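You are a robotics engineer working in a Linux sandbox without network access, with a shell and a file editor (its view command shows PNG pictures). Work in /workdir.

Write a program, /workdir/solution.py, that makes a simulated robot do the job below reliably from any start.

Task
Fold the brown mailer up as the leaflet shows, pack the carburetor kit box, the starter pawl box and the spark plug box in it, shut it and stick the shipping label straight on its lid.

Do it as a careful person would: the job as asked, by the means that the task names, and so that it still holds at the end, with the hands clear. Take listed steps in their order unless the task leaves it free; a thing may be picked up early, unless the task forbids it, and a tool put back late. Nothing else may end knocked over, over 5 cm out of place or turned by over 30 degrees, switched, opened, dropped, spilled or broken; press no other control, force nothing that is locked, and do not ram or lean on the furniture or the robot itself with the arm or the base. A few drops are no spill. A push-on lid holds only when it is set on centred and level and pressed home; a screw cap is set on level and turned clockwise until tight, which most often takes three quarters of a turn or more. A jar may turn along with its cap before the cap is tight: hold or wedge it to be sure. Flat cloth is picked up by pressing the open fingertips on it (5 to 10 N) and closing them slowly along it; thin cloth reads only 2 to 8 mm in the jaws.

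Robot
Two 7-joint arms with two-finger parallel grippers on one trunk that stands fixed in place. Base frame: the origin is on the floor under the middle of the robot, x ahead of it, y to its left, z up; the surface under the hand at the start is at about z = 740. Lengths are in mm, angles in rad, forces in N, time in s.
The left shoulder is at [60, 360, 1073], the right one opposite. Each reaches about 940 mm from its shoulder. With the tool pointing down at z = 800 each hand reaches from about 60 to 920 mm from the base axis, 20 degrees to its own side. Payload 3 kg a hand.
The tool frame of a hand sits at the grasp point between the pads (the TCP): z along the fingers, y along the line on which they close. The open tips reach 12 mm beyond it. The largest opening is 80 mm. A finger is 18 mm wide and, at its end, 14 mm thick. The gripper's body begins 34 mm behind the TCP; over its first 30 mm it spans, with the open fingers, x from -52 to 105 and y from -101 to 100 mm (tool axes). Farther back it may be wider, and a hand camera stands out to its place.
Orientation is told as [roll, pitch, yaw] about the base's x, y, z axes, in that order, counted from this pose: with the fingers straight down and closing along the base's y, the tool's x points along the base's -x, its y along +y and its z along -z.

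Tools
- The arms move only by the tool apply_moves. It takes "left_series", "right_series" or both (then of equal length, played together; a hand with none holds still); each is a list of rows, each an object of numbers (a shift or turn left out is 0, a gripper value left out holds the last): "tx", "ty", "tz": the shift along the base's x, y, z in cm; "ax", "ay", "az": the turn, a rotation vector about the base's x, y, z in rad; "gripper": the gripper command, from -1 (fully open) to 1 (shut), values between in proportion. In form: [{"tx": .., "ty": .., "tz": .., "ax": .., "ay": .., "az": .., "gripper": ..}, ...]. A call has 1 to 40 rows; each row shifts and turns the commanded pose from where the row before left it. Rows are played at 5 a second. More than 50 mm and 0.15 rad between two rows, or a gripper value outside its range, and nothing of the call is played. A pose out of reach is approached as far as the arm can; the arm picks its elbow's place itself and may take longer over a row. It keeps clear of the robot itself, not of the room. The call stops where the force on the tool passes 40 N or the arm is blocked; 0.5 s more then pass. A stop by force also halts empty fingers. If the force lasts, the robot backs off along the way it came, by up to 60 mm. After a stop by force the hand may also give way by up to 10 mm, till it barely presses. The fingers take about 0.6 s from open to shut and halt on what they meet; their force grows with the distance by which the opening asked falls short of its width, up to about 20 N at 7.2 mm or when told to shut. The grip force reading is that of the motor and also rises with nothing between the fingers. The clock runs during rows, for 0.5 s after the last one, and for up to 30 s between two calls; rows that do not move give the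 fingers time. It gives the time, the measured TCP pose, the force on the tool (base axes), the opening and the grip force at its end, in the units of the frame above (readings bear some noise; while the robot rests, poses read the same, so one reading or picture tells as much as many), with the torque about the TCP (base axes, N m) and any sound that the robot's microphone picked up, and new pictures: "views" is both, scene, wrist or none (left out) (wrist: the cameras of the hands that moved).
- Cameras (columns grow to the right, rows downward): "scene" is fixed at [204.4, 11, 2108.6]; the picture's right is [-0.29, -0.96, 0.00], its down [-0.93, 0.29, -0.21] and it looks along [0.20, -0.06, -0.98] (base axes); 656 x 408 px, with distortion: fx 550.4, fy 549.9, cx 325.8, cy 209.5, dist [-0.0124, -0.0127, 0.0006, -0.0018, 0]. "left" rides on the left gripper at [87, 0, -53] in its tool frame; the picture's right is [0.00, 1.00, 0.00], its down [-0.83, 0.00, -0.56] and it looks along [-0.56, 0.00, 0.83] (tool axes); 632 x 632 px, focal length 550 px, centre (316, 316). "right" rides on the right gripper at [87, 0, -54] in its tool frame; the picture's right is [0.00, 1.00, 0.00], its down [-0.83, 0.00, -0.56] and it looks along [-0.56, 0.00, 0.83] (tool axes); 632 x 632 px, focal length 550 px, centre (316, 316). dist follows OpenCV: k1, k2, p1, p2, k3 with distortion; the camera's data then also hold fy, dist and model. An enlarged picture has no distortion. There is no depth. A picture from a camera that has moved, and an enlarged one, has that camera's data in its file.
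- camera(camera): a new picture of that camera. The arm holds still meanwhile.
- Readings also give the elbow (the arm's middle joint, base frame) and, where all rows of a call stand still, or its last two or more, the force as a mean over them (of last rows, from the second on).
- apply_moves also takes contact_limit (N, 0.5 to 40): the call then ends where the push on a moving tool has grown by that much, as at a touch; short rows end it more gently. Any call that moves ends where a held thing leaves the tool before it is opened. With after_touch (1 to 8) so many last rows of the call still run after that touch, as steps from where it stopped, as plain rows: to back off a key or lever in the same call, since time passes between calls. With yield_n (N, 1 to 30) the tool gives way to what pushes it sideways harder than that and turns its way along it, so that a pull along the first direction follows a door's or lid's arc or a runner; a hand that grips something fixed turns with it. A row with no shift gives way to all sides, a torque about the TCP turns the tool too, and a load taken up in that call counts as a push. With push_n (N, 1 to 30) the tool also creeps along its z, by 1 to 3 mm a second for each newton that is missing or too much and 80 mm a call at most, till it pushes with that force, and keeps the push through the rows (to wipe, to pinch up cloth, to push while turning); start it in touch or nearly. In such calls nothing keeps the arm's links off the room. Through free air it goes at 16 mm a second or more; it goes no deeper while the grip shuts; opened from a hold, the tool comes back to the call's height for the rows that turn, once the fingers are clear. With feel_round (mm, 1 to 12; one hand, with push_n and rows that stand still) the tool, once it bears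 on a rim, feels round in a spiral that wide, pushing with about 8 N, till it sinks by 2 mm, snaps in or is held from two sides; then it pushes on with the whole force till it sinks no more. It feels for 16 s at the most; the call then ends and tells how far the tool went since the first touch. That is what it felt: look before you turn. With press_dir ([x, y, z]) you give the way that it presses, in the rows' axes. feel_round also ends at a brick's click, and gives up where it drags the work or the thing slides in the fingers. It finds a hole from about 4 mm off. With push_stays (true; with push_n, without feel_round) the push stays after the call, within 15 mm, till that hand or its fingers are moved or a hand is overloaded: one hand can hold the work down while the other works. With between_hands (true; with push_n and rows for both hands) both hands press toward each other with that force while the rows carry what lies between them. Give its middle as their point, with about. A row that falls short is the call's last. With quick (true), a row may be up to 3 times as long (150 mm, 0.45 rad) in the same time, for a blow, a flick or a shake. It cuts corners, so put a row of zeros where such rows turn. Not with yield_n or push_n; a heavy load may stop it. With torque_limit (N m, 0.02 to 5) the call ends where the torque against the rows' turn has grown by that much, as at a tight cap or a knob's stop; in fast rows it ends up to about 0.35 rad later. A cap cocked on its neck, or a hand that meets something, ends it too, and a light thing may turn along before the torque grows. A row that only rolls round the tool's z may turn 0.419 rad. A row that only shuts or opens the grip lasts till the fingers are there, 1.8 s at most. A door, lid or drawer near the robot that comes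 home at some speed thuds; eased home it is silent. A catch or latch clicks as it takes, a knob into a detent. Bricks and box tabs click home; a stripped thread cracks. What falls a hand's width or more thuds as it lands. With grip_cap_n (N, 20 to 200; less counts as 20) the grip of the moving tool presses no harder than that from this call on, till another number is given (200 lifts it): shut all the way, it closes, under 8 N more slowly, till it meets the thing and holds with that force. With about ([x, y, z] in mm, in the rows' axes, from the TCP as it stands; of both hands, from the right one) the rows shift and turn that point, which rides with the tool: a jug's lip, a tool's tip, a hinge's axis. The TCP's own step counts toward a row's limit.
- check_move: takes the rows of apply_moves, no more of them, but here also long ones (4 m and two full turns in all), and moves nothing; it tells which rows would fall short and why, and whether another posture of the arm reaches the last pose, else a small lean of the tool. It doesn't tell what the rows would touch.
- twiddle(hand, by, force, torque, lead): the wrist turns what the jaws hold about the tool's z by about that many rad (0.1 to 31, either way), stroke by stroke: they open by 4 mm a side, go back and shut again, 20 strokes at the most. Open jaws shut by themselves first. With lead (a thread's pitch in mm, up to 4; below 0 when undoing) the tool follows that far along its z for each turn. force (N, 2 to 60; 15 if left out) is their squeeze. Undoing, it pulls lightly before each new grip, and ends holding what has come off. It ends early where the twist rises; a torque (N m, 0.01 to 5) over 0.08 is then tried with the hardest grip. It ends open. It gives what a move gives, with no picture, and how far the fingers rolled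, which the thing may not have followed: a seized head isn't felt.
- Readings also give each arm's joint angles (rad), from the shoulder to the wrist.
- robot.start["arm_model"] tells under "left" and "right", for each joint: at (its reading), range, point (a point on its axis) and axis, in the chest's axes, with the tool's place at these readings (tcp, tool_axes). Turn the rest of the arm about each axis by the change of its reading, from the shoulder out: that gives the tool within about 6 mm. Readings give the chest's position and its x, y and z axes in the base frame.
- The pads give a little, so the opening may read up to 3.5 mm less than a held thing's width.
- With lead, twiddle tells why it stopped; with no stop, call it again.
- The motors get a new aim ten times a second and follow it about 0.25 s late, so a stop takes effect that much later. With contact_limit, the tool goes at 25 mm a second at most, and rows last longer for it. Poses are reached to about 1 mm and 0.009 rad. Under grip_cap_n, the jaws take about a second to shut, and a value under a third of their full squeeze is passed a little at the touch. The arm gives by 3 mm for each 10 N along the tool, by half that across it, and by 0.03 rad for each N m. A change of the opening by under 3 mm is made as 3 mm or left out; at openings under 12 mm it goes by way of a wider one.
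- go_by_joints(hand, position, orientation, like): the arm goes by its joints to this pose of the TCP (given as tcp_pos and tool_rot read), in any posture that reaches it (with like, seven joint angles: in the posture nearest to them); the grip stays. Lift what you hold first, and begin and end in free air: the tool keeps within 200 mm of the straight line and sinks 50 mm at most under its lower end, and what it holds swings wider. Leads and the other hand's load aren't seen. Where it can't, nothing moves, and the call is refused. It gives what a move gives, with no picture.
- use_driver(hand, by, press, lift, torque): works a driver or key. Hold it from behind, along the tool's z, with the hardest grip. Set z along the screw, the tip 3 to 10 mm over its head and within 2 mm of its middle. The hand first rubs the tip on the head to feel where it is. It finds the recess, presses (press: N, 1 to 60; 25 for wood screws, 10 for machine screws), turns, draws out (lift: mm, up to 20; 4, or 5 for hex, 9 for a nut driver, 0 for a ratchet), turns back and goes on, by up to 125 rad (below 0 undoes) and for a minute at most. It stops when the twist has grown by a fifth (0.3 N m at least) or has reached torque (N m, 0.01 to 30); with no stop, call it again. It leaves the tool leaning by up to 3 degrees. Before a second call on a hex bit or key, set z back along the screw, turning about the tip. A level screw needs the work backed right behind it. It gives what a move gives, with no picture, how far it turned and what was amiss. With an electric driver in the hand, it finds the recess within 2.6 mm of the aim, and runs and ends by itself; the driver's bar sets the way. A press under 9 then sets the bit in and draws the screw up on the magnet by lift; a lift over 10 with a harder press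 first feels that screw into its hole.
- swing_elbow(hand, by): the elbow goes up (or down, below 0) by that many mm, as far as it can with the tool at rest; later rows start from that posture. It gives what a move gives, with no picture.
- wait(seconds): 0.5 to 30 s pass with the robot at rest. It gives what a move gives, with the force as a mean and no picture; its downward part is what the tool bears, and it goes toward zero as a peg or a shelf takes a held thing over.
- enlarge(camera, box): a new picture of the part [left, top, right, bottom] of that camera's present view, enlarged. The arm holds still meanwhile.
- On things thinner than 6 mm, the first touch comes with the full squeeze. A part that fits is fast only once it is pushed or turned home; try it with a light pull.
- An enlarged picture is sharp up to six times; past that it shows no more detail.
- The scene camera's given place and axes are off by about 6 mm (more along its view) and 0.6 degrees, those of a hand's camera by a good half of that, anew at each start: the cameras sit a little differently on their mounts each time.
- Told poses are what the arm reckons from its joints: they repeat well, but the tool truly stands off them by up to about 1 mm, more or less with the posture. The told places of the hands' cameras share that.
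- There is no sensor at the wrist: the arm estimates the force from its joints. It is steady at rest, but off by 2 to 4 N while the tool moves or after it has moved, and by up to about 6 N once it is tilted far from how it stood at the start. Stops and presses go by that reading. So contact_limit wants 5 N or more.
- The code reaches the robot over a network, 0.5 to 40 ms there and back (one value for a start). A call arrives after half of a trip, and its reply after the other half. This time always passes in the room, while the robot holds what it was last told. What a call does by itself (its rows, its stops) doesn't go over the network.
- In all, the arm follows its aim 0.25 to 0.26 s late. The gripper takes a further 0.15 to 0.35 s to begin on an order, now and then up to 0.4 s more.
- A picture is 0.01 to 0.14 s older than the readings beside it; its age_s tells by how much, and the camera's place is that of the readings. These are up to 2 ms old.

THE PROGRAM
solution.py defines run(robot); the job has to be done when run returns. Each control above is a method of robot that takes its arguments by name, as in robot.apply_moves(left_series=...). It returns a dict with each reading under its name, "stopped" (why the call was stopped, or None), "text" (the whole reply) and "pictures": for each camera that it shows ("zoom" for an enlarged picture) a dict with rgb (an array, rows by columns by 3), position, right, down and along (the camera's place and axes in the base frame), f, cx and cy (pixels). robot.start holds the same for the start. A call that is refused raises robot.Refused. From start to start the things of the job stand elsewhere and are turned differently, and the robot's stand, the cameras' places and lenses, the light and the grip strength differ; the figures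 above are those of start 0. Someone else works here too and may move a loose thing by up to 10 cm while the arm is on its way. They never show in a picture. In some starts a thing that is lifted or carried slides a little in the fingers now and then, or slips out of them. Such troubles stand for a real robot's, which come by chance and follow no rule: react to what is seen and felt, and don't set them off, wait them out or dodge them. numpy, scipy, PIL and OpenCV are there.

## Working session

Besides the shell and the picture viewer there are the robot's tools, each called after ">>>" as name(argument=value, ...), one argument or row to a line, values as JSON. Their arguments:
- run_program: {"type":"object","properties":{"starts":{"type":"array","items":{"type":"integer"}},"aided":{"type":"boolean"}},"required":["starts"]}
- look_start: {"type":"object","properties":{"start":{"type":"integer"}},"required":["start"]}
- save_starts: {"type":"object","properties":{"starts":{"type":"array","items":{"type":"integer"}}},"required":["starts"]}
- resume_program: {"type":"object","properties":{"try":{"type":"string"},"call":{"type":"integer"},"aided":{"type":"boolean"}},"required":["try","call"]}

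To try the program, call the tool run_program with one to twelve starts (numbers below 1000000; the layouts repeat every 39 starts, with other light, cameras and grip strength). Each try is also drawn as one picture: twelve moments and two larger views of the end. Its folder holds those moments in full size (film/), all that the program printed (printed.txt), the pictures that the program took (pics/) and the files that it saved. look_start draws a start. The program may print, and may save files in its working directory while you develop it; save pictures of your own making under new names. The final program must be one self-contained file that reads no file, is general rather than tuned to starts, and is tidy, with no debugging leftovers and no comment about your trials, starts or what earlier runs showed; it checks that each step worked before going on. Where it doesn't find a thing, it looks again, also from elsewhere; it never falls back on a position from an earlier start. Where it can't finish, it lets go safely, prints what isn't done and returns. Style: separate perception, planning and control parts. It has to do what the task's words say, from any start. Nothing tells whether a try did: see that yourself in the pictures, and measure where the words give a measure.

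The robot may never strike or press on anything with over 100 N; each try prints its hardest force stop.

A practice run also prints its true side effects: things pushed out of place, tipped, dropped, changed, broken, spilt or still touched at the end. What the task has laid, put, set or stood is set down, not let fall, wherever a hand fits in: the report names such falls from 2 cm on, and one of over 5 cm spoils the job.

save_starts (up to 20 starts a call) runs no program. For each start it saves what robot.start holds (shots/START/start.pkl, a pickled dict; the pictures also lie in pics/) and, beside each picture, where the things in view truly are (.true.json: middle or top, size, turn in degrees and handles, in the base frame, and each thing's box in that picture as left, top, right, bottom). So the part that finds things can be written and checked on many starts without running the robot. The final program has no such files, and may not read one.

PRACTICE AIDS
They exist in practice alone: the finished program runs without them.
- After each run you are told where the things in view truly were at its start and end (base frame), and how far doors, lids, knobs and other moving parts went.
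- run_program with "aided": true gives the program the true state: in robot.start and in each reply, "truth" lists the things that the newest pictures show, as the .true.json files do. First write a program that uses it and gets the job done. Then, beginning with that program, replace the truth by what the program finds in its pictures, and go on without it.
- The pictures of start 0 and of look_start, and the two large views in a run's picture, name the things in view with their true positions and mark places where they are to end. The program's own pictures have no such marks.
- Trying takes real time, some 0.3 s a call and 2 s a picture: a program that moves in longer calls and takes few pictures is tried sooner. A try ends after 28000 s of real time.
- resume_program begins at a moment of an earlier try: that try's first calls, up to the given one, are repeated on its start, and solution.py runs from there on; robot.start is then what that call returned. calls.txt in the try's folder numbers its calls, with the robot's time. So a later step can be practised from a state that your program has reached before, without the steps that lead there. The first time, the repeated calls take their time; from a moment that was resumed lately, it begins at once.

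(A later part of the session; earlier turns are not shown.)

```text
Trying to pack the spark plug box: stopped (left hand): the held thing left the tool; the commanded pose is now the measured one
undone [] 848s

start 84: the program ran to its end; ended at 863 s after 547 calls; force stops 0; side effects: none; picture: runs/078_start84/film.png
truly, at the start (base frame, mm): brown mailer middle [579.0, -132.0, 741.0], turned -13.0 degrees; carburetor kit box middle [520.0, 338.0, 748.0], turned -90.0 degrees; brown mailer inside top [580.0, -128.0, 743.0], turned -13.0 degrees; starter pawl box middle [645.0, 252.0, 748.0], turned 162.0 degrees; spark plug box middle [461.0, 201.0, 751.0], turned -142.0 degrees; shipping label middle [572.0, -432.0, 815.0], turned -82.0 degrees; brown mailer front wall middle [558.0, -223.0, 741.0], turned to 0.0 degrees (shut 90.0, open 0.0); brown mailer left front ear middle [439.0, -195.0, 741.0], turned to -0.0 degrees (shut 90.0, open 0.0); brown mailer right front ear middle [678.0, -249.0, 741.0], turned to -0.0 degrees (shut 90.0, open 0.0); brown mailer left outer wall middle [452.0, -102.0, 741.0], turned to 0.0 degrees (shut 90.0, open 0.0); brown mailer tuck flap middle [641.0, 137.0, 741.0], turned to -0.0 degrees (shut 90.0, open 0.0); brown mailer right outer wall middle [707.0, -161.0, 741.0], turned to 0.0 degrees (shut 90.0, open 0.0); label feeder middle [605.0, -428.0, 777.0], turned -82.0 degrees; brown mailer left wall top middle [417.0, -94.0, 741.0], turned to 0.0 degrees (shut 90.0, open 0.0); brown mailer back wall middle [600.0, -40.0, 741.0], turned to -0.0 degrees (shut 90.0, open 0.0); brown mailer right wall top middle [742.0, -169.0, 741.0], turned to 0.0 degrees (shut 90.0, open 0.0)
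truly, at the end (base frame, mm): brown mailer middle [418.0, -41.0, 741.0], turned -90.0 degrees; shipping label middle [423.0, -61.0, 806.0], turned -90.0 degrees; brown mailer left wall top middle [418.0, 54.0, 807.0], turned to 80.9 degrees (shut 90.0, open 0.0); brown mailer right wall top middle [417.0, -136.0, 807.0], turned to 87.9 degrees (shut 90.0, open 0.0); brown mailer left outer wall middle [418.0, 58.0, 774.0], turned to 89.6 degrees (shut 90.0, open 0.0); brown mailer left lid wing middle [419.0, 46.0, 780.0], turned to 89.1 degrees (shut 90.0, open 0.0); brown mailer left inner wall middle [418.0, 50.0, 776.0], turned to 98.4 degrees (shut 90.0, open 0.0); brown mailer right outer wall middle [417.0, -140.0, 774.0], turned to 89.6 degrees (shut 90.0, open 0.0); brown mailer right lid wing middle [418.0, -128.0, 780.0], turned to 89.1 degrees (shut 90.0, open 0.0); brown mailer right inner wall middle [417.0, -132.0, 775.0], turned to 91.5 degrees (shut 90.0, open 0.0); brown mailer left front ear middle [384.0, 54.0, 773.0], turned to 89.6 degrees (shut 90.0, open 0.0); brown mailer right front ear middle [383.0, -136.0, 773.0], turned to 89.5 degrees (shut 90.0, open 0.0); brown mailer lid middle [418.0, -41.0, 804.0], turned to 91.3 degrees (shut 90.0, open 0.0); brown mailer back wall middle [479.0, -41.0, 774.0], turned to 90.9 degrees (shut 90.0, open 0.0); brown mailer tuck flap middle [359.0, -41.0, 773.0], turned to 88.3 degrees (shut 90.0, open 0.0); brown mailer front wall middle [356.0, -41.0, 774.0], turned to 89.3 degrees (shut 90.0, open 0.0)
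truly, parts that move: brown mailer front wall turns from 90 (shut) to 0 (open) degrees: 0 at the start, 0 to 144.5 on the way, 89.3 at the end; brown mailer left front ear turns from 90 (shut) to 0 (open) degrees: -0 at the start, -22.2 to 151.9 on the way, 89.6 at the end; brown mailer right front ear turns from 90 (shut) to 0 (open) degrees: -0 at the start, -22.2 to 152.1 on the way, 89.5 at the end; brown mailer left outer wall turns from 90 (shut) to 0 (open) degrees: 0 at the start, 0 to 90.4 on the way, 89.6 at the end; brown mailer tuck flap turns from 90 (shut) to 0 (open) degrees: -0 at the start, -1.4 to 119.6 on the way, 88.3 at the end; brown mailer right outer wall turns from 90 (shut) to 0 (open) degrees: 0 at the start, 0 to 90.4 on the way, 89.6 at the end; brown mailer left wall top turns from 90 (shut) to 0 (open) degrees: 0 at the start, -0.1 to 88.2 on the way, 80.9 at the end; brown mailer back wall turns from 90 (shut) to 0 (open) degrees: -0 at the start, -0 to 141.4 on the way, 90.9 at the end
undone [] 863s

start 96: the program ran to its end; ended at 932 s after 595 calls; force stops 2, the hardest at 40 N; side effects: none; picture: runs/078_start96/film.png
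truly, at the start (base frame, mm): brown mailer middle [537.0, -108.0, 741.0], turned -37.0 degrees; carburetor kit box middle [529.0, 342.0, 748.0], turned 90.0 degrees; brown mailer inside top [539.0, -104.0, 743.0], turned -37.0 degrees; starter pawl box middle [507.0, 242.0, 748.0], turned 178.0 degrees; spark plug box middle [759.0, 314.0, 751.0], turned -97.0 degrees; shipping label middle [615.0, -409.0, 815.0], turned -76.0 degrees; brown mailer right outer wall middle [641.0, -187.0, 741.0], turned to 0.0 degrees (shut 90.0, open 0.0); brown mailer right wall top middle [669.0, -209.0, 741.0], turned to 0.0 degrees (shut 90.0, open 0.0); brown mailer right back ear middle [690.0, -108.0, 741.0], turned to 0.0 degrees (shut 90.0, open 0.0); brown mailer right front ear middle [578.0, -256.0, 741.0], turned to -0.0 degrees (shut 90.0, open 0.0); brown mailer right inner wall middle [698.0, -230.0, 741.0], turned to 0.0 degrees (shut 90.0, open 0.0); brown mailer back wall middle [594.0, -33.0, 741.0], turned to -0.0 degrees (shut 90.0, open 0.0); brown mailer front wall middle [480.0, -182.0, 741.0], turned to 0.0 degrees (shut 90.0, open 0.0); brown mailer right lid wing middle [738.0, -26.0, 741.0], turned to 0.0 degrees (shut 90.0, open 0.0); label feeder middle [647.0, -401.0, 777.0], turned -76.0 degrees; brown mailer lid middle [649.0, 41.0, 741.0], turned to -0.0 degrees (shut 90.0, open 0.0)
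truly, at the end (base frame, mm): brown mailer middle [451.0, -37.0, 741.0], turned -94.0 degrees; shipping label middle [453.0, -56.0, 806.0], turned -94.0 degrees; brown mailer left wall top middle [458.0, 58.0, 807.0], turned to 80.3 degrees (shut 90.0, open 0.0); brown mailer right wall top middle [444.0, -132.0, 807.0], turned to 87.0 degrees (shut 90.0, open 0.0); brown mailer left outer wall middle [458.0, 61.0, 774.0], turned to 89.7 degrees (shut 90.0, open 0.0); brown mailer left inner wall middle [457.0, 54.0, 776.0], turned to 98.9 degrees (shut 90.0, open 0.0); brown mailer left lid wing middle [458.0, 50.0, 780.0], turned to 89.1 degrees (shut 90.0, open 0.0); brown mailer right outer wall middle [444.0, -135.0, 774.0], turned to 89.6 degrees (shut 90.0, open 0.0); brown mailer left front ear middle [423.0, 60.0, 773.0], turned to 89.6 degrees (shut 90.0, open 0.0); brown mailer right lid wing middle [445.0, -124.0, 780.0], turned to 89.1 degrees (shut 90.0, open 0.0); brown mailer right inner wall middle [444.0, -128.0, 775.0], turned to 92.4 degrees (shut 90.0, open 0.0); brown mailer right front ear middle [410.0, -129.0, 773.0], turned to 89.5 degrees (shut 90.0, open 0.0); label feeder middle [647.0, -401.0, 777.0], turned -76.0 degrees; brown mailer lid middle [451.0, -37.0, 804.0], turned to 91.4 degrees (shut 90.0, open 0.0); brown mailer back wall middle [512.0, -41.0, 774.0], turned to 90.9 degrees (shut 90.0, open 0.0); brown mailer tuck flap middle [392.0, -33.0, 773.0], turned to 88.2 degrees (shut 90.0, open 0.0)
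truly, parts that move: brown mailer right outer wall turns from 90 (shut) to 0 (open) degrees: 0 at the start, 0 to 90.4 on the way, 89.6 at the end; brown mailer right wall top turns from 90 (shut) to 0 (open) degrees: 0 at the start, -0.1 to 98.6 on the way, 87 at the end; brown mailer right back ear turns from 90 (shut) to 0 (open) degrees: 0 at the start, -0.9 to 147.1 on the way, 89.5 at the end; brown mailer right front ear turns from 90 (shut) to 0 (open) degrees: -0 at the start, -18.1 to 152.2 on the way, 89.5 at the end; brown mailer right inner wall turns from 90 (shut) to 0 (open) degrees: 0 at the start, 0 to 110.2 on the way, 92.4 at the end; brown mailer back wall turns from 90 (shut) to 0 (open) degrees: -0 at the start, -0 to 140.4 on the way, 90.9 at the end; brown mailer front wall turns from 90 (shut) to 0 (open) degrees: 0 at the start, 0 to 143 on the way, 89.3 at the end; brown mailer right lid wing turns from 90 (shut) to 0 (open) degrees: 0 at the start, 0 to 150.3 on the way, 89.1 at the end
Trying to shut the lid: stopped in row 13 (right hand): the force on the tool passed its limit at 40 N (the readings are from after the stop); the commanded pose is now the measured one
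Trying to shut the lid: stopped in row 13 (right hand): the force on the tool passed its limit at 40 N (the readings are from after the stop); the commanded pose is now the measured one
undone [] 932s

start 114: the program ran to its end; ended at 897 s after 582 calls; force stops 0; side effects: none; picture: runs/078_start114/film.png
truly, at the start (base frame, mm): brown mailer middle [578.0, -88.0, 741.0], turned -140.0 degrees; carburetor kit box middle [442.0, 269.0, 748.0], turned -79.0 degrees; brown mailer inside top [580.0, -91.0, 743.0], turned -140.0 degrees; starter pawl box middle [618.0, 289.0, 748.0], turned 5.0 degrees; spark plug box middle [674.0, 173.0, 751.0], turned 75.0 degrees; shipping label middle [485.0, -378.0, 815.0], turned -84.0 degrees; brown mailer right wall top middle [450.0, -196.0, 741.0], turned to 0.0 degrees (shut 90.0, open 0.0); brown mailer right outer wall middle [478.0, -172.0, 741.0], turned to 0.0 degrees (shut 90.0, open 0.0); brown mailer right inner wall middle [423.0, -218.0, 741.0], turned to 0.0 degrees (shut 90.0, open 0.0); brown mailer right back ear middle [544.0, -238.0, 741.0], turned to 0.0 degrees (shut 90.0, open 0.0); label feeder middle [518.0, -374.0, 777.0], turned -84.0 degrees; brown mailer left front ear middle [612.0, 62.0, 741.0], turned to -0.0 degrees (shut 90.0, open 0.0); brown mailer right front ear middle [425.0, -96.0, 741.0], turned to -0.0 degrees (shut 90.0, open 0.0); brown mailer right lid wing middle [613.0, -303.0, 741.0], turned to 0.0 degrees (shut 90.0, open 0.0); brown mailer back wall middle [639.0, -160.0, 741.0], turned to -0.0 degrees (shut 90.0, open 0.0); brown mailer left inner wall middle [733.0, 42.0, 741.0], turned to 0.0 degrees (shut 90.0, open 0.0)
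truly, at the end (base frame, mm): brown mailer middle [431.0, -2.0, 741.0], turned -88.0 degrees; shipping label middle [432.0, -21.0, 806.0], turned -88.0 degrees; label feeder middle [518.0, -374.0, 777.0], turned -84.0 degrees; brown mailer right wall top middle [433.0, -97.0, 807.0], turned to 85.6 degrees (shut 90.0, open 0.0); brown mailer left wall top middle [428.0, 93.0, 807.0], turned to 81.0 degrees (shut 90.0, open 0.0); brown mailer right outer wall middle [434.0, -100.0, 774.0], turned to 89.6 degrees (shut 90.0, open 0.0); brown mailer right lid wing middle [434.0, -89.0, 780.0], turned to 89.1 degrees (shut 90.0, open 0.0); brown mailer left outer wall middle [428.0, 97.0, 774.0], turned to 89.6 degrees (shut 90.0, open 0.0); brown mailer right inner wall middle [433.0, -93.0, 775.0], turned to 93.7 degrees (shut 90.0, open 0.0); brown mailer left lid wing middle [429.0, 86.0, 780.0], turned to 89.1 degrees (shut 90.0, open 0.0); brown mailer left inner wall middle [428.0, 90.0, 776.0], turned to 98.3 degrees (shut 90.0, open 0.0); brown mailer right front ear middle [399.0, -98.0, 773.0], turned to 89.5 degrees (shut 90.0, open 0.0); brown mailer left front ear middle [394.0, 92.0, 773.0], turned to 89.6 degrees (shut 90.0, open 0.0); brown mailer lid middle [431.0, -2.0, 804.0], turned to 91.4 degrees (shut 90.0, open 0.0); brown mailer back wall middle [492.0, 0.0, 774.0], turned to 90.8 degrees (shut 90.0, open 0.0); brown mailer tuck flap middle [372.0, -3.0, 773.0], turned to 88.2 degrees (shut 90.0, open 0.0)
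truly, parts that move: brown mailer right wall top turns from 90 (shut) to 0 (open) degrees: 0 at the start, -0.1 to 98.8 on the way, 85.6 at the end; brown mailer right outer wall turns from 90 (shut) to 0 (open) degrees: 0 at the start, 0 to 90.4 on the way, 89.6 at the end; brown mailer right inner wall turns from 90 (shut) to 0 (open) degrees: 0 at the start, 0 to 110.4 on the way, 93.7 at the end; brown mailer right back ear turns from 90 (shut) to 0 (open) degrees: 0 at the start, -0.9 to 148.1 on the way, 89.6 at the end; brown mailer left front ear turns from 90 (shut) to 0 (open) degrees: -0 at the start, -19 to 151.3 on the way, 89.6 at the end; brown mailer right front ear turns from 90 (shut) to 0 (open) degrees: -0 at the start, -19 to 152.1 on the way, 89.5 at the end; brown mailer right lid wing turns from 90 (shut) to 0 (open) degrees: 0 at the start, 0 to 148.4 on the way, 89.1 at the end; brown mailer back wall turns from 90 (shut) to 0 (open) degrees: -0 at the start, -0 to 140.7 on the way, 90.8 at the end
undone [] 897s

start 104: the program ran to its end; ended at 898 s after 590 calls; force stops 0; side effects: none; picture: runs/078_start104/film.png
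truly, at the start (base frame, mm): brown mailer middle [639.0, -15.0, 741.0], turned 161.0 degrees; carburetor kit box middle [710.0, 325.0, 748.0], turned -53.0 degrees; brown mailer inside top [638.0, -18.0, 743.0], turned 161.0 degrees; starter pawl box middle [764.0, 128.0, 748.0], turned -27.0 degrees; spark plug box middle [557.0, 227.0, 751.0], turned 59.0 degrees; shipping label middle [663.0, -467.0, 815.0], turned -68.0 degrees; brown mailer tuck flap middle [551.0, -275.0, 741.0], turned to -0.0 degrees (shut 90.0, open 0.0); brown mailer lid middle [579.0, -191.0, 741.0], turned to -0.0 degrees (shut 90.0, open 0.0); brown mailer left lid wing middle [684.0, -228.0, 741.0], turned to 0.0 degrees (shut 90.0, open 0.0); brown mailer right lid wing middle [474.0, -156.0, 741.0], turned to 0.0 degrees (shut 90.0, open 0.0); brown mailer right front ear middle [553.0, 112.0, 741.0], turned to -0.0 degrees (shut 90.0, open 0.0); brown mailer back wall middle [609.0, -104.0, 741.0], turned to -0.0 degrees (shut 90.0, open 0.0); label feeder middle [693.0, -455.0, 777.0], turned -68.0 degrees; brown mailer left back ear middle [725.0, -142.0, 741.0], turned to 0.0 degrees (shut 90.0, open 0.0); brown mailer right back ear middle [493.0, -63.0, 741.0], turned to 0.0 degrees (shut 90.0, open 0.0); brown mailer right wall top middle [481.0, 39.0, 741.0], turned to 0.0 degrees (shut 90.0, open 0.0)
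truly, at the end (base frame, mm): brown mailer middle [459.0, -8.0, 741.0], turned -92.0 degrees; shipping label middle [461.0, -27.0, 806.0], turned -93.0 degrees; brown mailer right wall top middle [456.0, -103.0, 807.0], turned to 84.5 degrees (shut 90.0, open 0.0); brown mailer left wall top middle [463.0, 87.0, 807.0], turned to 79.4 degrees (shut 90.0, open 0.0); brown mailer right outer wall middle [456.0, -106.0, 774.0], turned to 89.6 degrees (shut 90.0, open 0.0); brown mailer left outer wall middle [463.0, 91.0, 774.0], turned to 89.7 degrees (shut 90.0, open 0.0); brown mailer right lid wing middle [457.0, -95.0, 780.0], turned to 89.1 degrees (shut 90.0, open 0.0); brown mailer right inner wall middle [456.0, -99.0, 775.0], turned to 94.8 degrees (shut 90.0, open 0.0); brown mailer left inner wall middle [463.0, 84.0, 776.0], turned to 99.9 degrees (shut 90.0, open 0.0); brown mailer left lid wing middle [463.0, 79.0, 780.0], turned to 89.1 degrees (shut 90.0, open 0.0); brown mailer left front ear middle [429.0, 89.0, 773.0], turned to 89.6 degrees (shut 90.0, open 0.0); brown mailer right front ear middle [421.0, -102.0, 773.0], turned to 89.5 degrees (shut 90.0, open 0.0); brown mailer lid middle [460.0, -8.0, 804.0], turned to 91.5 degrees (shut 90.0, open 0.0); brown mailer back wall middle [520.0, -10.0, 774.0], turned to 90.7 degrees (shut 90.0, open 0.0); brown mailer tuck flap middle [401.0, -6.0, 773.0], turned to 88.1 degrees (shut 90.0, open 0.0); brown mailer front wall middle [397.0, -5.0, 774.0], turned to 89.3 degrees (shut 90.0, open 0.0)
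truly, parts that move: brown mailer tuck flap turns from 90 (shut) to 0 (open) degrees: -0 at the start, -3.5 to 121.8 on the way, 88.1 at the end; brown mailer lid turns from 90 (shut) to 0 (open) degrees: -0 at the start, -45.3 to 91.5 on the way, 91.5 at the end; brown mailer left lid wing turns from 90 (shut) to 0 (open) degrees: 0 at the start, 0 to 149 on the way, 89.1 at the end; brown mailer right lid wing turns from 90 (shut) to 0 (open) degrees: 0 at the start, 0 to 148.8 on the way, 89.1 at the end; brown mailer right front ear turns from 90 (shut) to 0 (open) degrees: -0 at the start, -18.6 to 152.6 on the way, 89.5 at the end; brown mailer back wall turns from 90 (shut) to 0 (open) degrees: -0 at the start, -0 to 138.1 on the way, 90.7 at the end; brown mailer left back ear turns from 90 (shut) to 0 (open) degrees: 0 at the start, -6.8 to 150 on the way, 89.6 at the end; brown mailer right back ear turns from 90 (shut) to 0 (open) degrees: 0 at the start, -1 to 147.2 on the way, 89.6 at the end
Trying to pack the carburetor kit box: stopped (left hand): the held thing left the tool; the commanded pose is now the measured one
undone [] 898s
```

```bash
cd /workdir && for s in 83 109 87; do echo "=== $s"; cut -c1-260 runs/078_start$s/log.txt | tail -32; done
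```

```text
=== 83
#0 0s --- 0 find the things
#36 47s --- 1 slide the blank to the table's edge 353.0 600.0
#90 126s true 611.1 -67.2 169.7  | miss [-0.3 -0.1  0.1] {}
#97 140s true 506.2 0.8 -128.9  | miss [-0.4 -0.8  0. ] {}
#103 148s true 505.9 0.8 -128.9  | miss [ 0.1 -0.6  0.1] {}
#109 158s true 456.0 -25.9 -92.8  | miss [-0.1 -0.4  0. ] {}
#109 158s --- 2 fold the front wall up
#118 168s true 456.4 -25.8 -92.9  | miss [-0.4 -0.8 -0. ] {}
#134 200s true 455.3 -24.4 -92.9 front=84 Rfe=-7 Lfe=-7 | miss [-0.  -0.9 -0.1] {'Rfe': 7, 'Lfe': 7}
#134 200s --- 3 raise the lid
#140 204s true 455.3 -24.5 -92.9 front=84 Rfe=-7 Lfe=-7 | miss [-0.1 -0.9 -0.1] {'Rfe': 7, 'Lfe': 7}
#146 212s true 428.7 -30.0 -91.1 front=85 Rfe=-7 Lfe=-7 | miss [ 0.2 -0.5  0.2] {'Rfe': 7, 'Lfe': 7}
#160 249s true 427.3 -29.3 -91.1 front=83 back=42 Rfe=-7 Lfe=-7 | miss [-0.1 -1.  -0. ] {'Rfe': 7, 'Lfe': 7}
#160 249s --- 4 fold the back wall up
#162 264s ['fold_back_wall:2108'] STOP stopped in row 38 (right hand): the force on the tool passed its limit at 40 N (the readings are from after the stop); the commanded pose is now the m
#162 264s FAILED stopped in row 38 (right hand): the force on the tool passed its limit at 40 N (the readings are from after the stop); the commanded pose is now the measured one
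#184 311s true 383.0 -32.0 -86.5 front=84 back=42 | miss [-0.1 -0.2  0.1] {}
#184 311s --- 4 fold the back wall up
#197 345s ['fold_back_wall:2108'] STOP stopped in row 40 (right hand): the force on the tool passed its limit at 40 N (the readings are from after the stop); the commanded pose is now the m
#197 345s FAILED stopped in row 40 (right hand): the force on the tool passed its limit at 40 N (the readings are from after the stop); the commanded pose is now the measured one
#216 379s true 358.0 -39.0 -83.7 front=84 back=45 | miss [-0.2 -0.7 -0.2] {}
#216 379s --- 4 fold the back wall up
#222 392s FAILED the right hand finds nothing to press on
#226 399s ['let_go:1871'] heard: thud, thud
#237 409s true 343.0 4.0 -99.0 front=81 back=48 lid=-21 | LOST
#243 417s true 343.0 4.0 -99.0 front=81 back=48 lid=-21 | LOST
#249 428s true 343.0 4.0 -99.0 front=81 back=48 lid=-21 | LOST
#255 452s true 343.0 4.0 -99.0 front=81 back=48 lid=-21 | LOST
=== 109
#165 275s true 347.6 39.6 -92.9 front=83 back=78 lid=-26 Rfe=-6 Lfe=-6 | miss [-1.7  0.5  0.3] {'Rfe': 6, 'Lfe': 6}
#174 291s true 490.0 100.0 -91.1 front=84 back=77 lid=-26 Lfe=-6 | miss [-1.2  0.5  0.4] {'Lfe': 6}
#181 297s true 490.0 100.0 -91.1 front=84 back=70 lid=-28 Lfe=-6 | miss [-1.   0.9  0.3] {'Lfe': 6}
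#195 327s true 490.0 100.0 -91.1 front=84 back=68 lid=-28 Rfe=-6 Rbe=88 Lfe=-6 | miss [-1.8  0.7  0.3] {'Rfe': 6, 'Lfe': 6}
#195 327s --- 6 fold the right front ear in
#202 336s true 489.7 100.3 -91.1 front=83 back=67 lid=-29 Rfe=-6 Rbe=86 Lfe=-6 | miss [-0.6  0.4  0.5] {'Rfe': 6, 'Lfe': 6}
#215 364s true 489.7 101.0 -90.0 front=84 back=67 lid=-29 Rfe=89 Rbe=87 Lfe=-6 | miss [-1.3  1.2  0.3] {'Lfe': 6}
#215 364s --- 7 fold the left back ear in
#222 372s true 490.0 101.5 -90.0 front=83 back=67 lid=-28 Rfe=89 Rbe=86 | miss [-1.3  0.4  0.2] {}
#237 403s true 489.0 101.5 -90.0 front=83 back=67 lid=-28 Rfe=89 Rbe=86 Lfe=-6 Lbe=88 | miss [-1.1  0.1  0.4] {'Lfe': 6}
#237 403s --- 8 fold the left front ear in
#245 412s true 489.3 101.3 -90.0 front=84 back=68 lid=-28 Rfe=89 Rbe=86 Lfe=-6 Lbe=87 | miss [-1.8  0.1  0.4] {'Lfe': 6}
#258 440s true 489.3 101.5 -90.5 front=84 back=68 lid=-28 Rfe=89 Rbe=86 Lfe=89 Lbe=88 | miss [-2.1 -0.3  0.3] {'Lfe': -4}
#258 440s --- 9 roll the left side in
#265 446s true 489.3 101.0 -90.5 front=84 back=68 lid=-27 Rfe=89 Rbe=86 Lfe=89 Lbe=88 | miss [-1.7  0.6  0.2] {'Lfe': -4}
#270 452s true 487.3 101.0 -91.1 front=85 back=68 lid=-27 Rfe=89 Rbe=86 Lfe=89 Lbe=88 | miss [-1.  -0.1  0.5] {'Lfe': -4}
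#284 477s true 488.0 100.7 -90.6 front=87 back=91 lid=-27 Rfe=89 Rbe=89 Lfe=89 Lbe=87 Louter=39 | miss [-1.2  0.3  0. ] {'Lfe': -4}
#288 491s ['lock_side:2173'] STOP stopped in row 9 (left hand): the held thing left the tool; the commanded pose is now the measured one
#299 509s true 430.0 108.0 -90.7 front=86 back=85 lid=-28 Rfe=88 Rbe=86 Lfe=89 Lbe=87 Louter=52 Ltop=42 Linner=64 | LOST
#299 509s FAILED the mailer is not where it was expected
#309 522s true 430.0 108.0 -90.7 front=86 back=84 lid=-28 Rfe=88 Rbe=86 Lfe=89 Lbe=87 Louter=52 Ltop=42 Linner=64 | LOST
#314 535s true 444.9 107.9 -90.3 front=83 back=84 lid=-28 Rfe=88 Rbe=86 Lfe=89 Lbe=87 Louter=52 Ltop=42 Linner=64 | LOST
#320 553s true 430.0 108.0 -90.7 front=83 back=84 lid=-28 Rfe=88 Rbe=86 Lfe=89 Lbe=87 Louter=52 Ltop=42 Linner=64 | LOST
#325 574s true 430.0 107.5 -90.1 front=83 back=79 lid=-28 Rfe=88 Rbe=86 Lfe=89 Lbe=87 Louter=52 Ltop=42 Linner=64 | LOST
#342 601s true 430.0 108.0 -90.7 front=86 back=84 lid=-28 Rfe=88 Rbe=86 Lfe=89 Lbe=87 Louter=52 Ltop=42 Linner=64 | LOST
#346 611s true 444.9 107.9 -90.3 front=83 back=84 lid=-28 Rfe=88 Rbe=86 Lfe=89 Lbe=87 Louter=52 Ltop=42 Linner=64 | LOST
#352 628s true 430.0 108.0 -90.7 front=83 back=84 lid=-28 Rfe=88 Rbe=86 Lfe=89 Lbe=87 Louter=52 Ltop=42 Linner=64 | LOST
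#357 649s true 430.0 107.5 -90.1 front=83 back=79 lid=-28 Rfe=88 Rbe=86 Lfe=89 Lbe=87 Louter=52 Ltop=42 Linner=64 | LOST
#374 678s true 430.0 108.0 -90.7 front=86 back=84 lid=-28 Rfe=88 Rbe=86 Lfe=89 Lbe=87 Louter=52 Ltop=42 Linner=64 | LOST
#378 690s true 444.9 107.9 -90.3 front=83 back=84 lid=-28 Rfe=88 Rbe=86 Lfe=89 Lbe=87 Louter=52 Ltop=42 Linner=64 | LOST
#384 710s true 430.0 108.0 -90.7 front=83 back=84 lid=-28 Rfe=88 Rbe=86 Lfe=89 Lbe=87 Louter=52 Ltop=42 Linner=64 | LOST
#389 728s true 430.0 107.5 -90.1 front=83 back=79 lid=-28 Rfe=88 Rbe=86 Lfe=89 Lbe=87 Louter=52 Ltop=42 Linner=64 | LOST
=== 87
#387 623s true 427.0 -30.3 -90.5 front=91 back=90 lid=-28 Rfe=89 Rbe=90 Router=90 Rtop=88 Rinner=91 Lfe=90 Lbe=90 Louter=90 Ltop=84 Linner=95 | miss [ 1.   1.7 -0.1] {'Linner': -4}
#387 623s --- 13 pack the spark plug box
#402 640s true 426.7 -30.0 -90.5 front=89 back=89 lid=-26 Rfe=89 Rbe=90 Router=90 Rtop=88 Rinner=91 Lfe=92 Lbe=88 Louter=91 Ltop=84 Linner=95 | miss [-0.4  1.2  0.3] {'lid': -4, 'Linner': -4}
#407 648s true 426.7 -30.0 -90.5 front=89 back=89 lid=-26 Rfe=89 Rbe=90 Router=90 Rtop=88 Rinner=91 Lfe=92 Lbe=88 Louter=91 Ltop=84 Linner=95 | miss [-0.2  1.1  0.1] {'Linner': -4}
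#407 648s --- 14 fold the left lid wing in
#416 658s true 426.6 -30.5 -90.5 front=90 back=89 lid=-26 Rfe=89 Rbe=90 Router=90 Rtop=87 Rinner=92 Lfe=90 Lbe=90 Louter=90 Ltop=84 Linner=95 | miss [ 1.1  1.9 -0. ] {'Linner': -3}
#437 695s true 428.0 -30.3 -90.5 front=90 back=90 lid=-28 Rfe=89 Rbe=90 Router=90 Rtop=88 Rinner=91 Lfe=90 Lbe=90 Louter=90 Ltop=84 Linner=95 Lwg=86 | miss [1.7 1.7 0. ] {'Linner': -3}
#437 695s --- 15 fold the right lid wing in
#444 702s true 428.2 -30.0 -90.5 front=90 back=90 lid=-27 Rfe=89 Rbe=90 Router=90 Rtop=88 Rinner=91 Lfe=92 Lbe=90 Louter=91 Ltop=84 Linner=92 Lwg=86 | miss [2.3 1.3 0. ] {'back': 4, 'lid': -6}
#461 734s true 429.0 -30.3 -90.5 front=90 back=94 lid=-32 Rfe=89 Rbe=90 Router=90 Rtop=88 Rinner=91 Rwg=86 Lfe=90 Lbe=90 Louter=90 Ltop=84 Linner=95 Lwg=86 | miss [ 1.7  1.6 -0.1] {'Linner': -3}
#461 734s --- 16 fold the tuck flap
#467 738s true 429.3 -30.0 -90.5 front=89 back=90 lid=-28 Rfe=89 Rbe=90 Router=90 Rtop=88 Rinner=91 Rwg=86 Lfe=92 Lbe=90 Louter=90 Ltop=84 Linner=92 Lwg=86 | miss [ 2.   1.7 -0.2] {'back': 7, 'lid': -9}
#478 751s true 429.3 -30.0 -90.5 front=89 back=90 lid=-28 Rfe=89 Rbe=90 Router=90 Rtop=88 Rinner=91 Rwg=86 Lfe=92 Lbe=88 Louter=91 Ltop=86 Linner=95 Lwg=86 | miss [1.9 0.7 0.2] {'back': 7, 'lid': -10}
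#487 768s true 428.7 -29.5 -90.0 front=90 back=91 lid=-28 tuck=62 Rfe=89 Rbe=90 Router=90 Rtop=88 Rinner=91 Rwg=86 Lfe=92 Lbe=88 Louter=91 Ltop=84 Linner=92 Lwg=86 | miss [ 1.2  0.8 -0.7] {'back': 6, 'lid': -9, 'Rwg': 3}
#487 768s --- 17 shut the lid
#493 783s ['tuck_in:2292'] STOP stopped in row 7 (right hand): the force on the tool passed its limit at 40 N (the readings are from after the stop); the commanded pose is now the me
#493 783s FAILED stopped in row 7 (right hand): the force on the tool passed its limit at 40 N (the readings are from after the stop); the commanded pose is now the measured one
#510 808s true 457.0 -30.0 -91.1 front=91 back=90 lid=37 tuck=69 Rfe=90 Rbe=90 Router=90 Rtop=88 Rinner=91 Rwg=87 Lfe=92 Lbe=88 Louter=90 Ltop=84 Linner=95 Lwg=87 | miss [-0.6  1.3  0.1] {'tuck': 42, 'Router': 8, 'Linner': -3, 'Lwg': -4}
#510 808s --- 17 shut the lid
#516 823s true 457.3 -29.5 -91.1 front=89 back=90 lid=37 tuck=69 Rfe=90 Rbe=89 Router=90 Rtop=88 Rinner=91 Rwg=87 Lfe=92 Lbe=88 Louter=90 Ltop=84 Linner=92 Lwg=87 | miss [-1.1  1.   0.2] {'tuck': 42, 'Router': 8, 'Lwg': -3}
#536 850s true 457.2 -29.7 -91.1 front=89 back=91 lid=91 tuck=89 Rfe=90 Rbe=89 Router=90 Rtop=88 Rinner=91 Rwg=89 Lfe=90 Lbe=88 Louter=90 Ltop=84 Linner=95 Lwg=89 | miss [-0.7  1.6  0.2] {'Router': 7, 'Linner': -3, 'Lwg': -5}
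#536 850s --- 18 stick the label on the lid
#552 860s FAILED it is nowhere to be seen
#565 870s true 457.2 -29.7 -91.1 front=91 back=91 lid=91 tuck=89 Rfe=90 Rbe=89 Router=90 Rtop=88 Rinner=91 Rwg=89 Lfe=90 Lbe=88 Louter=90 Ltop=84 Linner=95 Lwg=89 | miss [-1.   1.6  0.1] {'Router': 7, 'Linner': -3, 'Lwg': -5}
#565 870s --- 18 stick the label on the lid
#580 878s FAILED it is nowhere to be seen
#593 888s true 457.2 -29.7 -91.1 front=90 back=91 lid=91 tuck=89 Rfe=90 Rbe=89 Router=90 Rtop=88 Rinner=91 Rwg=89 Lfe=90 Lbe=88 Louter=90 Ltop=84 Linner=95 Lwg=89 | miss [-0.8  1.7  0.2] {'Router': 7, 'Linner': -3, 'Lwg': -5}
#593 888s --- 18 stick the label on the lid
#608 898s FAILED it is nowhere to be seen
#621 909s true 457.2 -29.7 -91.1 front=90 back=91 lid=91 tuck=89 Rfe=90 Rbe=89 Router=90 Rtop=88 Rinner=91 Rwg=89 Lfe=90 Lbe=88 Louter=90 Ltop=84 Linner=95 Lwg=89 | miss [-0.8  1.5  0.1] {'Router': 7, 'Linner': -3, 'Lwg': -5}
#621 909s --- 18 stick the label on the lid
#636 916s FAILED it is nowhere to be seen
```

View /workdir/runs/078_start83/film.png

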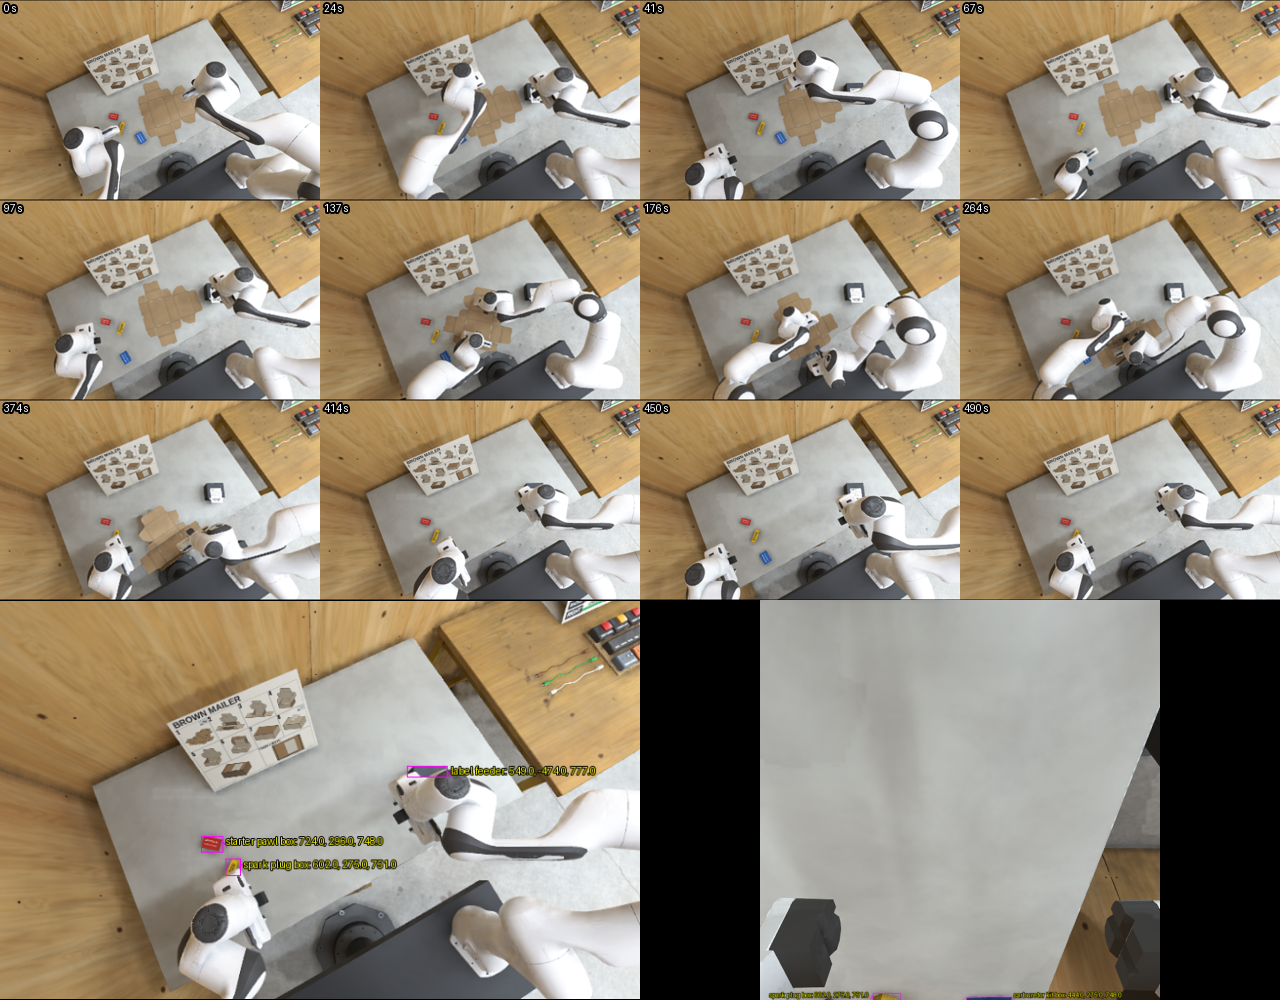

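View /workdir/runs/078_start109/film.png

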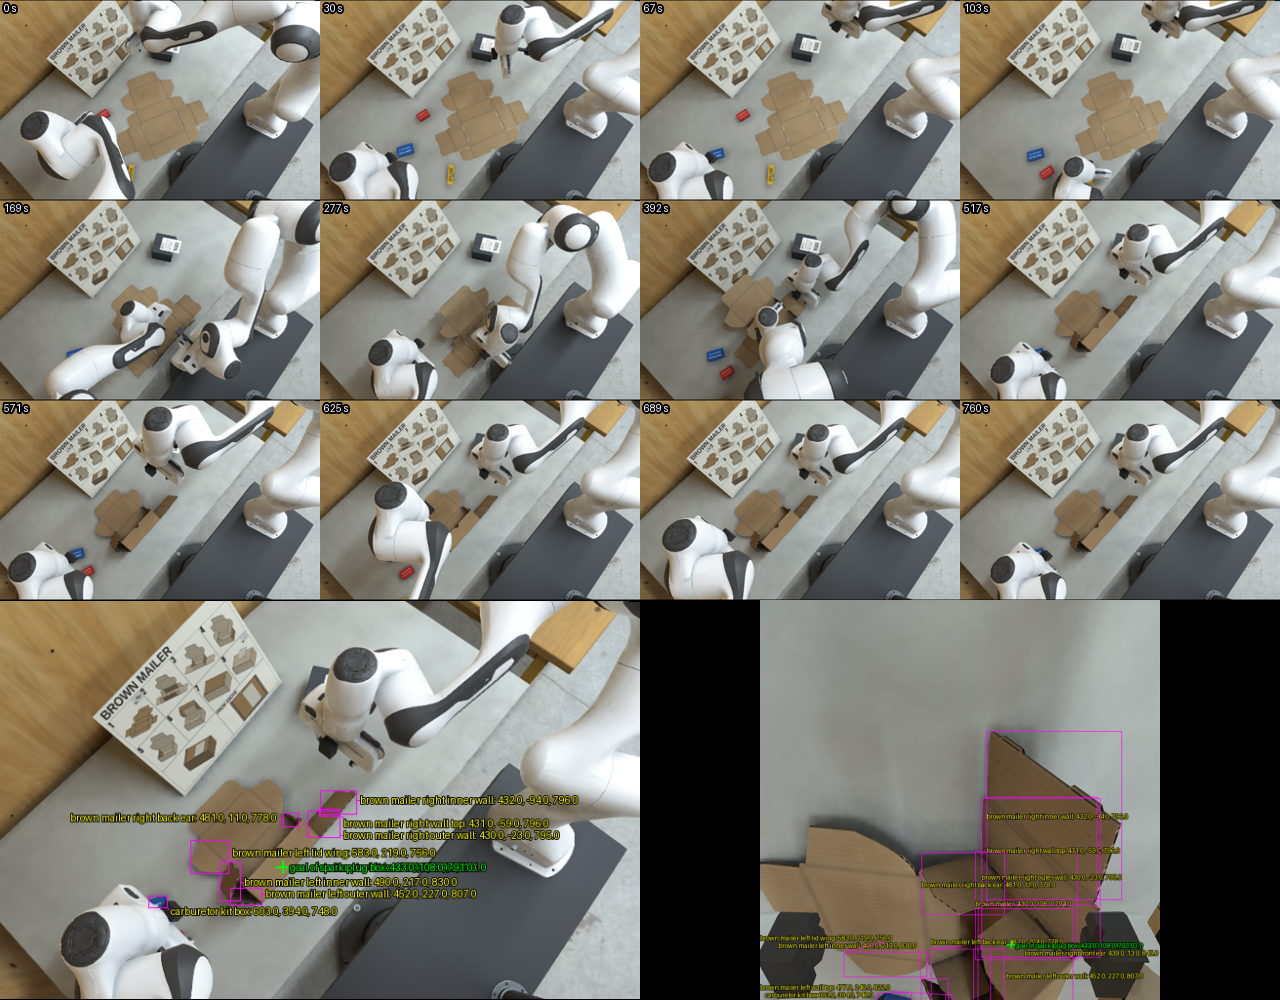

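```bash
cd /workdir && cat tools/tr.py tools/tb.py; python3 tools/tr.py 078_start83 150 200
```

```text
import sys,pickle,numpy as np
np.set_printoptions(precision=1,suppress=True,linewidth=250)
r,a,b=sys.argv[1],int(sys.argv[2]),int(sys.argv[3]);D=pickle.load(open(f'/workdir/runs/{r}/dump.pkl','rb'))
def short(n): return n.replace('left ','L').replace('right ','R').replace(' wall','').replace('wall ','').replace('front ear','fe').replace('back ear','be').replace('lid wing','wg').replace(' flap','')
for t in D['trace']:
    if a<=t['n']<=b:
        s=f"#{t['n']} {t.get('clock',0):.0f} {t['call'][:8]} {(t['at'] or [''])[0]}"
        for h in (t['hands'] if len(sys.argv)<5 else ('left','right')):
            if h+'_tcp_pos' in t:s+=f" |{h[0]} {np.array(t[h+'_tcp_pos'])} F{np.array(t[h+'_wrist_force']).round(0)} w{t[h+'_grip_width']}"
        T=t['truth']
        if T:s+=' '+' '.join(f"{short(k)}={v['now']:.0f}" for k,v in T.items() if abs(v.get('now',0))>2)
        print(s,*t['notes'])
"""python3 tools/tb.py run a b name : trace with the truth of a box/label"""
import sys,pickle,numpy as np
np.set_printoptions(precision=0,suppress=True,linewidth=250)
r,a,b=sys.argv[1],int(sys.argv[2]),int(sys.argv[3]);D=pickle.load(open(f'/workdir/runs/{r}/dump.pkl','rb'))
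for t in D['trace']:
    if a<=t['n']<=b and (t['hands'] or '-c' in sys.argv):
        s=f"#{t['n']} {t.get('clock',0):.0f} {t['call'][:5]} {(t['at'] or [''])[0]}"
        for h in t['hands']:s+=f" |{h[0]} {np.array(t[h+'_tcp_pos'])} {np.degrees(t[h+'_tool_rot'])} F{np.array(t[h+'_wrist_force']).round(0)} w{t[h+'_grip_width']} g{t[h+'_grasp_force']}"
        for k,v in t['truth'].items():
            if len(sys.argv)>4 and sys.argv[4] in k:s+=f" <{np.array(v.get('centre',0))} {v.get('yaw',0):.0f}>"
        print(s,*[n[:60] for n in t['notes']])
#150 225 apply_mo press:1792 |r [356.1  26.2 881.3] F[-2.  1.  1.] w0.0 front=83 Lfe=-7 Rfe=-7
#151 228 go_by_jo press:1792 |r [396.5 -10.3 876.4] F[-1.  1.  1.] w0.0 front=83 Lfe=-7 Rfe=-7
#152 230 apply_mo press:1795 |r [396.3  -9.3 773.8] F[-1.  0.  2.] w0.0 front=83 Lfe=-7 Rfe=-7
#153 233 apply_mo press:1796 |r [397.3 -10.  756.6] F[ 1. -4. 27.] w0.0 front=83 Lfe=-7 lid=10 back=13 Rfe=-7
#154 234 apply_mo press:1796 |r [397.3 -10.  756.6] F[ 1.  0. 26.] w0.0 front=83 Lfe=-7 lid=10 back=13 Rfe=-7
#155 240 apply_mo raise_lid:2091 |l [503.9  -6.6 955. ] F[ 1.  0. -2.] w79.7 front=83 lid=9 back=86 Lfe=-7 Rfe=-7
#156 245 wait raise_lid:2092 front=83 lid=9 back=86 Lfe=-7 Rfe=-7
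#157 249 apply_mo raise_lid:2093 |l [673.9  -2.1 876.5] F[-0.  2. -2.] w14.0 front=83 Lfe=-7 back=42 Rfe=-7
#158 0 enlarge look:1733 front=83 Lfe=-7 back=42 Rfe=-7
#159 0 camera look:1733 front=83 Lfe=-7 back=42 Rfe=-7
#160 0 camera look:1733 front=83 Lfe=-7 back=42 Rfe=-7
#161 256 apply_mo fold_back_wall:2107 |l [652.2  -3.1 777.4] F[-0.  1. -2.] w14.0 front=83 Lfe=-7 back=42 Rfe=-7
#162 264 apply_mo fold_back_wall:2108 |l [480.4   1.7 796. ] F[ 0.  1. -2.] w14.0 back=82 front=83 Lfe=-7 STOP stopped in row 38 (right hand): the force on the tool passed its limit at 40 N (the readings are from after the stop); the commanded pose is now the m
#163 272 apply_mo back_off:1890 |l [652.9  -3.2 778.1] F[-1.  1. -2.] w14.0 back=47 front=83 Lfe=-7 lid=-3
#164 277 apply_mo back_off:1890 |l [675.4  -2.9 876.9] F[ 0.  1. -1.] w14.0 back=46 front=83 Lfe=-7 lid=-3
#165 282 apply_mo back_off:1890 |l [505.   -7.  955.7] F[ 1.  1. -1.] w79.9 back=78 front=83 Lfe=-7
#166 289 apply_mo back_off:1890 |l [699.2   8.  837. ] F[-1.  1. -1.] w79.9 back=47 front=83 Lfe=-7 lid=-3
#167 290 apply_mo let_go:1869 |r [395.8  -9.6 757.3] F[-1.  1.  1.] w24.0 back=47 front=83 Lfe=-7 lid=-3
#168 292 apply_mo let_go:1871 |r [379.8  -9.7 824.4] F[-1.  2. -1.] w24.0 front=83 back=47 Lfe=-7 lid=-3 Rfe=-7
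#169 293 apply_mo let_go:1869 |l [699.4   8.4 837.1] F[-0.  0. -1.] w79.9 front=83 back=47 Lfe=-7 lid=-3 Rfe=-7
#170 295 apply_mo let_go:1871 |l [699.5  58.3 886.3] F[ 1.  2. -2.] w79.9 front=83 back=47 Lfe=-7 lid=-3 Rfe=-7
#171 296 apply_mo withdraw:1876 |r [379.7  -9.5 929.8] F[-2.  1.  0.] w24.0 front=83 lid=-3 back=47 Lfe=-7 Rfe=-7
#172 298 go_by_jo go_round:1788 |r [ 414.6 -174.9  930.1] F[-1.  2.  1.] w24.0 Rfe=-7 lid=-3 back=47
#173 300 go_by_jo go_round:1788 |r [ 446.  -295.4  930.1] F[-0.  2.  2.] w24.0 lid=-3 Rfe=-7
#174 302 go_by_jo go_round:1788 |r [ 477.1 -295.1  927.9] F[-1.  0.  1.] w24.0 lid=-3 Rfe=-7
#175 303 go_by_jo go_round:1788 |r [ 486.5 -281.3  927.1] F[-1. -2.  0.] w24.0 lid=-3 Rfe=-7
#176 304 apply_mo withdraw:1876 |l [699.8  58.1 929.8] F[ 0.  2. -2.] w79.9 lid=-3 Rfe=-7
#177 306 go_by_jo go_round:1788 |l [699.4 235.3 929.7] F[ 0.  1. -2.] w79.9 Rfe=-7 lid=-3
#178 308 go_by_jo go_round:1788 |l [624.4 235.  929.4] F[-0.  2. -2.] w79.9 Rfe=-7
#179 309 go_by_jo go_round:1788 |l [533.  234.9 928. ] F[ 0.  1. -1.] w79.9 Rfe=-7
#180 311 go_by_jo go_round:1788 |l [472.3 220.7 926.8] F[-1.  2.  0.] w79.9 
#181 0 camera look_again:1741 
#182 0 enlarge look_again:1741 
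#183 0 camera look_again:1741 
#184 0 camera look_again:1741 
#185 313 apply_mo press:1792 |r [ 486.1 -281.4  927.1] F[-1.  1.  2.] w0.0 
#186 316 go_by_jo press:1792 |r [ 417.  -148.1  901.9] F[ 2. -0.  2.] w0.0 Rfe=-7 lid=-3 back=47 front=83
#187 318 go_by_jo press:1792 |r [349.1 -14.2 876.9] F[ 0. -1. -0.] w0.0 front=83 Lfe=-7 back=47 Rfe=-7 lid=-3
#188 320 apply_mo press:1795 |r [348.8 -14.3 773.4] F[-1.  1.  2.] w0.0 front=83 Lfe=-7 back=47 Rfe=-7
#189 323 apply_mo press:1796 |r [348.1 -14.6 755. ] F[-2. -7. 24.] w0.0 front=83 Lfe=-7 back=46 Rfe=-7
#190 324 apply_mo press:1796 |r [348.  -14.6 755. ] F[ 1.  1. 25.] w0.0 front=83 Lfe=-7 back=46 Rfe=-7
#191 326 apply_mo go_round:1788 |l [472.8 221.  927.6] F[-1.  2. -2.] w14.3 front=83 Lfe=-7 back=46 Rfe=-7
#192 327 go_by_jo go_round:1788 |l [506.5 233.  923.9] F[-1.  0. -1.] w14.3 front=83 Lfe=-7 back=46 Rfe=-7
#193 329 go_by_jo go_round:1788 |l [564.2 233.1 919.3] F[-2.  2. -2.] w14.3 front=83 Lfe=-7 back=46 Rfe=-7
#194 330 go_by_jo go_round:1788 |l [633.2 233.6 913.3] F[-2.  2. -1.] w14.3 front=83 Lfe=-7 back=46 Rfe=-7
#195 332 go_by_jo go_round:1788 |l [632.7  99.4 911.7] F[-0.  1. -1.] w14.3 front=83 Lfe=-7 back=46 Rfe=-7
#196 337 apply_mo fold_back_wall:2107 |l [595.   13.2 774.4] F[-1.  1. -2.] w14.3 front=83 Lfe=-7 back=46 lid=-3 Rfe=-7
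#197 345 apply_mo fold_back_wall:2108 |l [426.5   3.4 786. ] F[ 1.  2. -2.] w14.3 back=95 front=82 lid=-20 Lfe=-7 Rfe=-7 STOP stopped in row 40 (right hand): the force on the tool passed its limit at 40 N (the readings are from after the stop); the commanded pose is now the m
#198 354 apply_mo back_off:1890 |l [595.1  13.2 775.8] F[-2.  2. -2.] w14.3 front=82 back=54 Lfe=-7 lid=-18 Rfe=-7
#199 359 apply_mo back_off:1890 |l [632.1 100.6 913.9] F[-1.  1. -2.] w14.3 front=82 back=54 Lfe=-7 Rfe=-7
#200 360 apply_mo let_go:1869 |l [632.  100.5 913.9] F[-1.  1. -2.] w38.3 front=82 back=54 Lfe=-7 Rfe=-7
```

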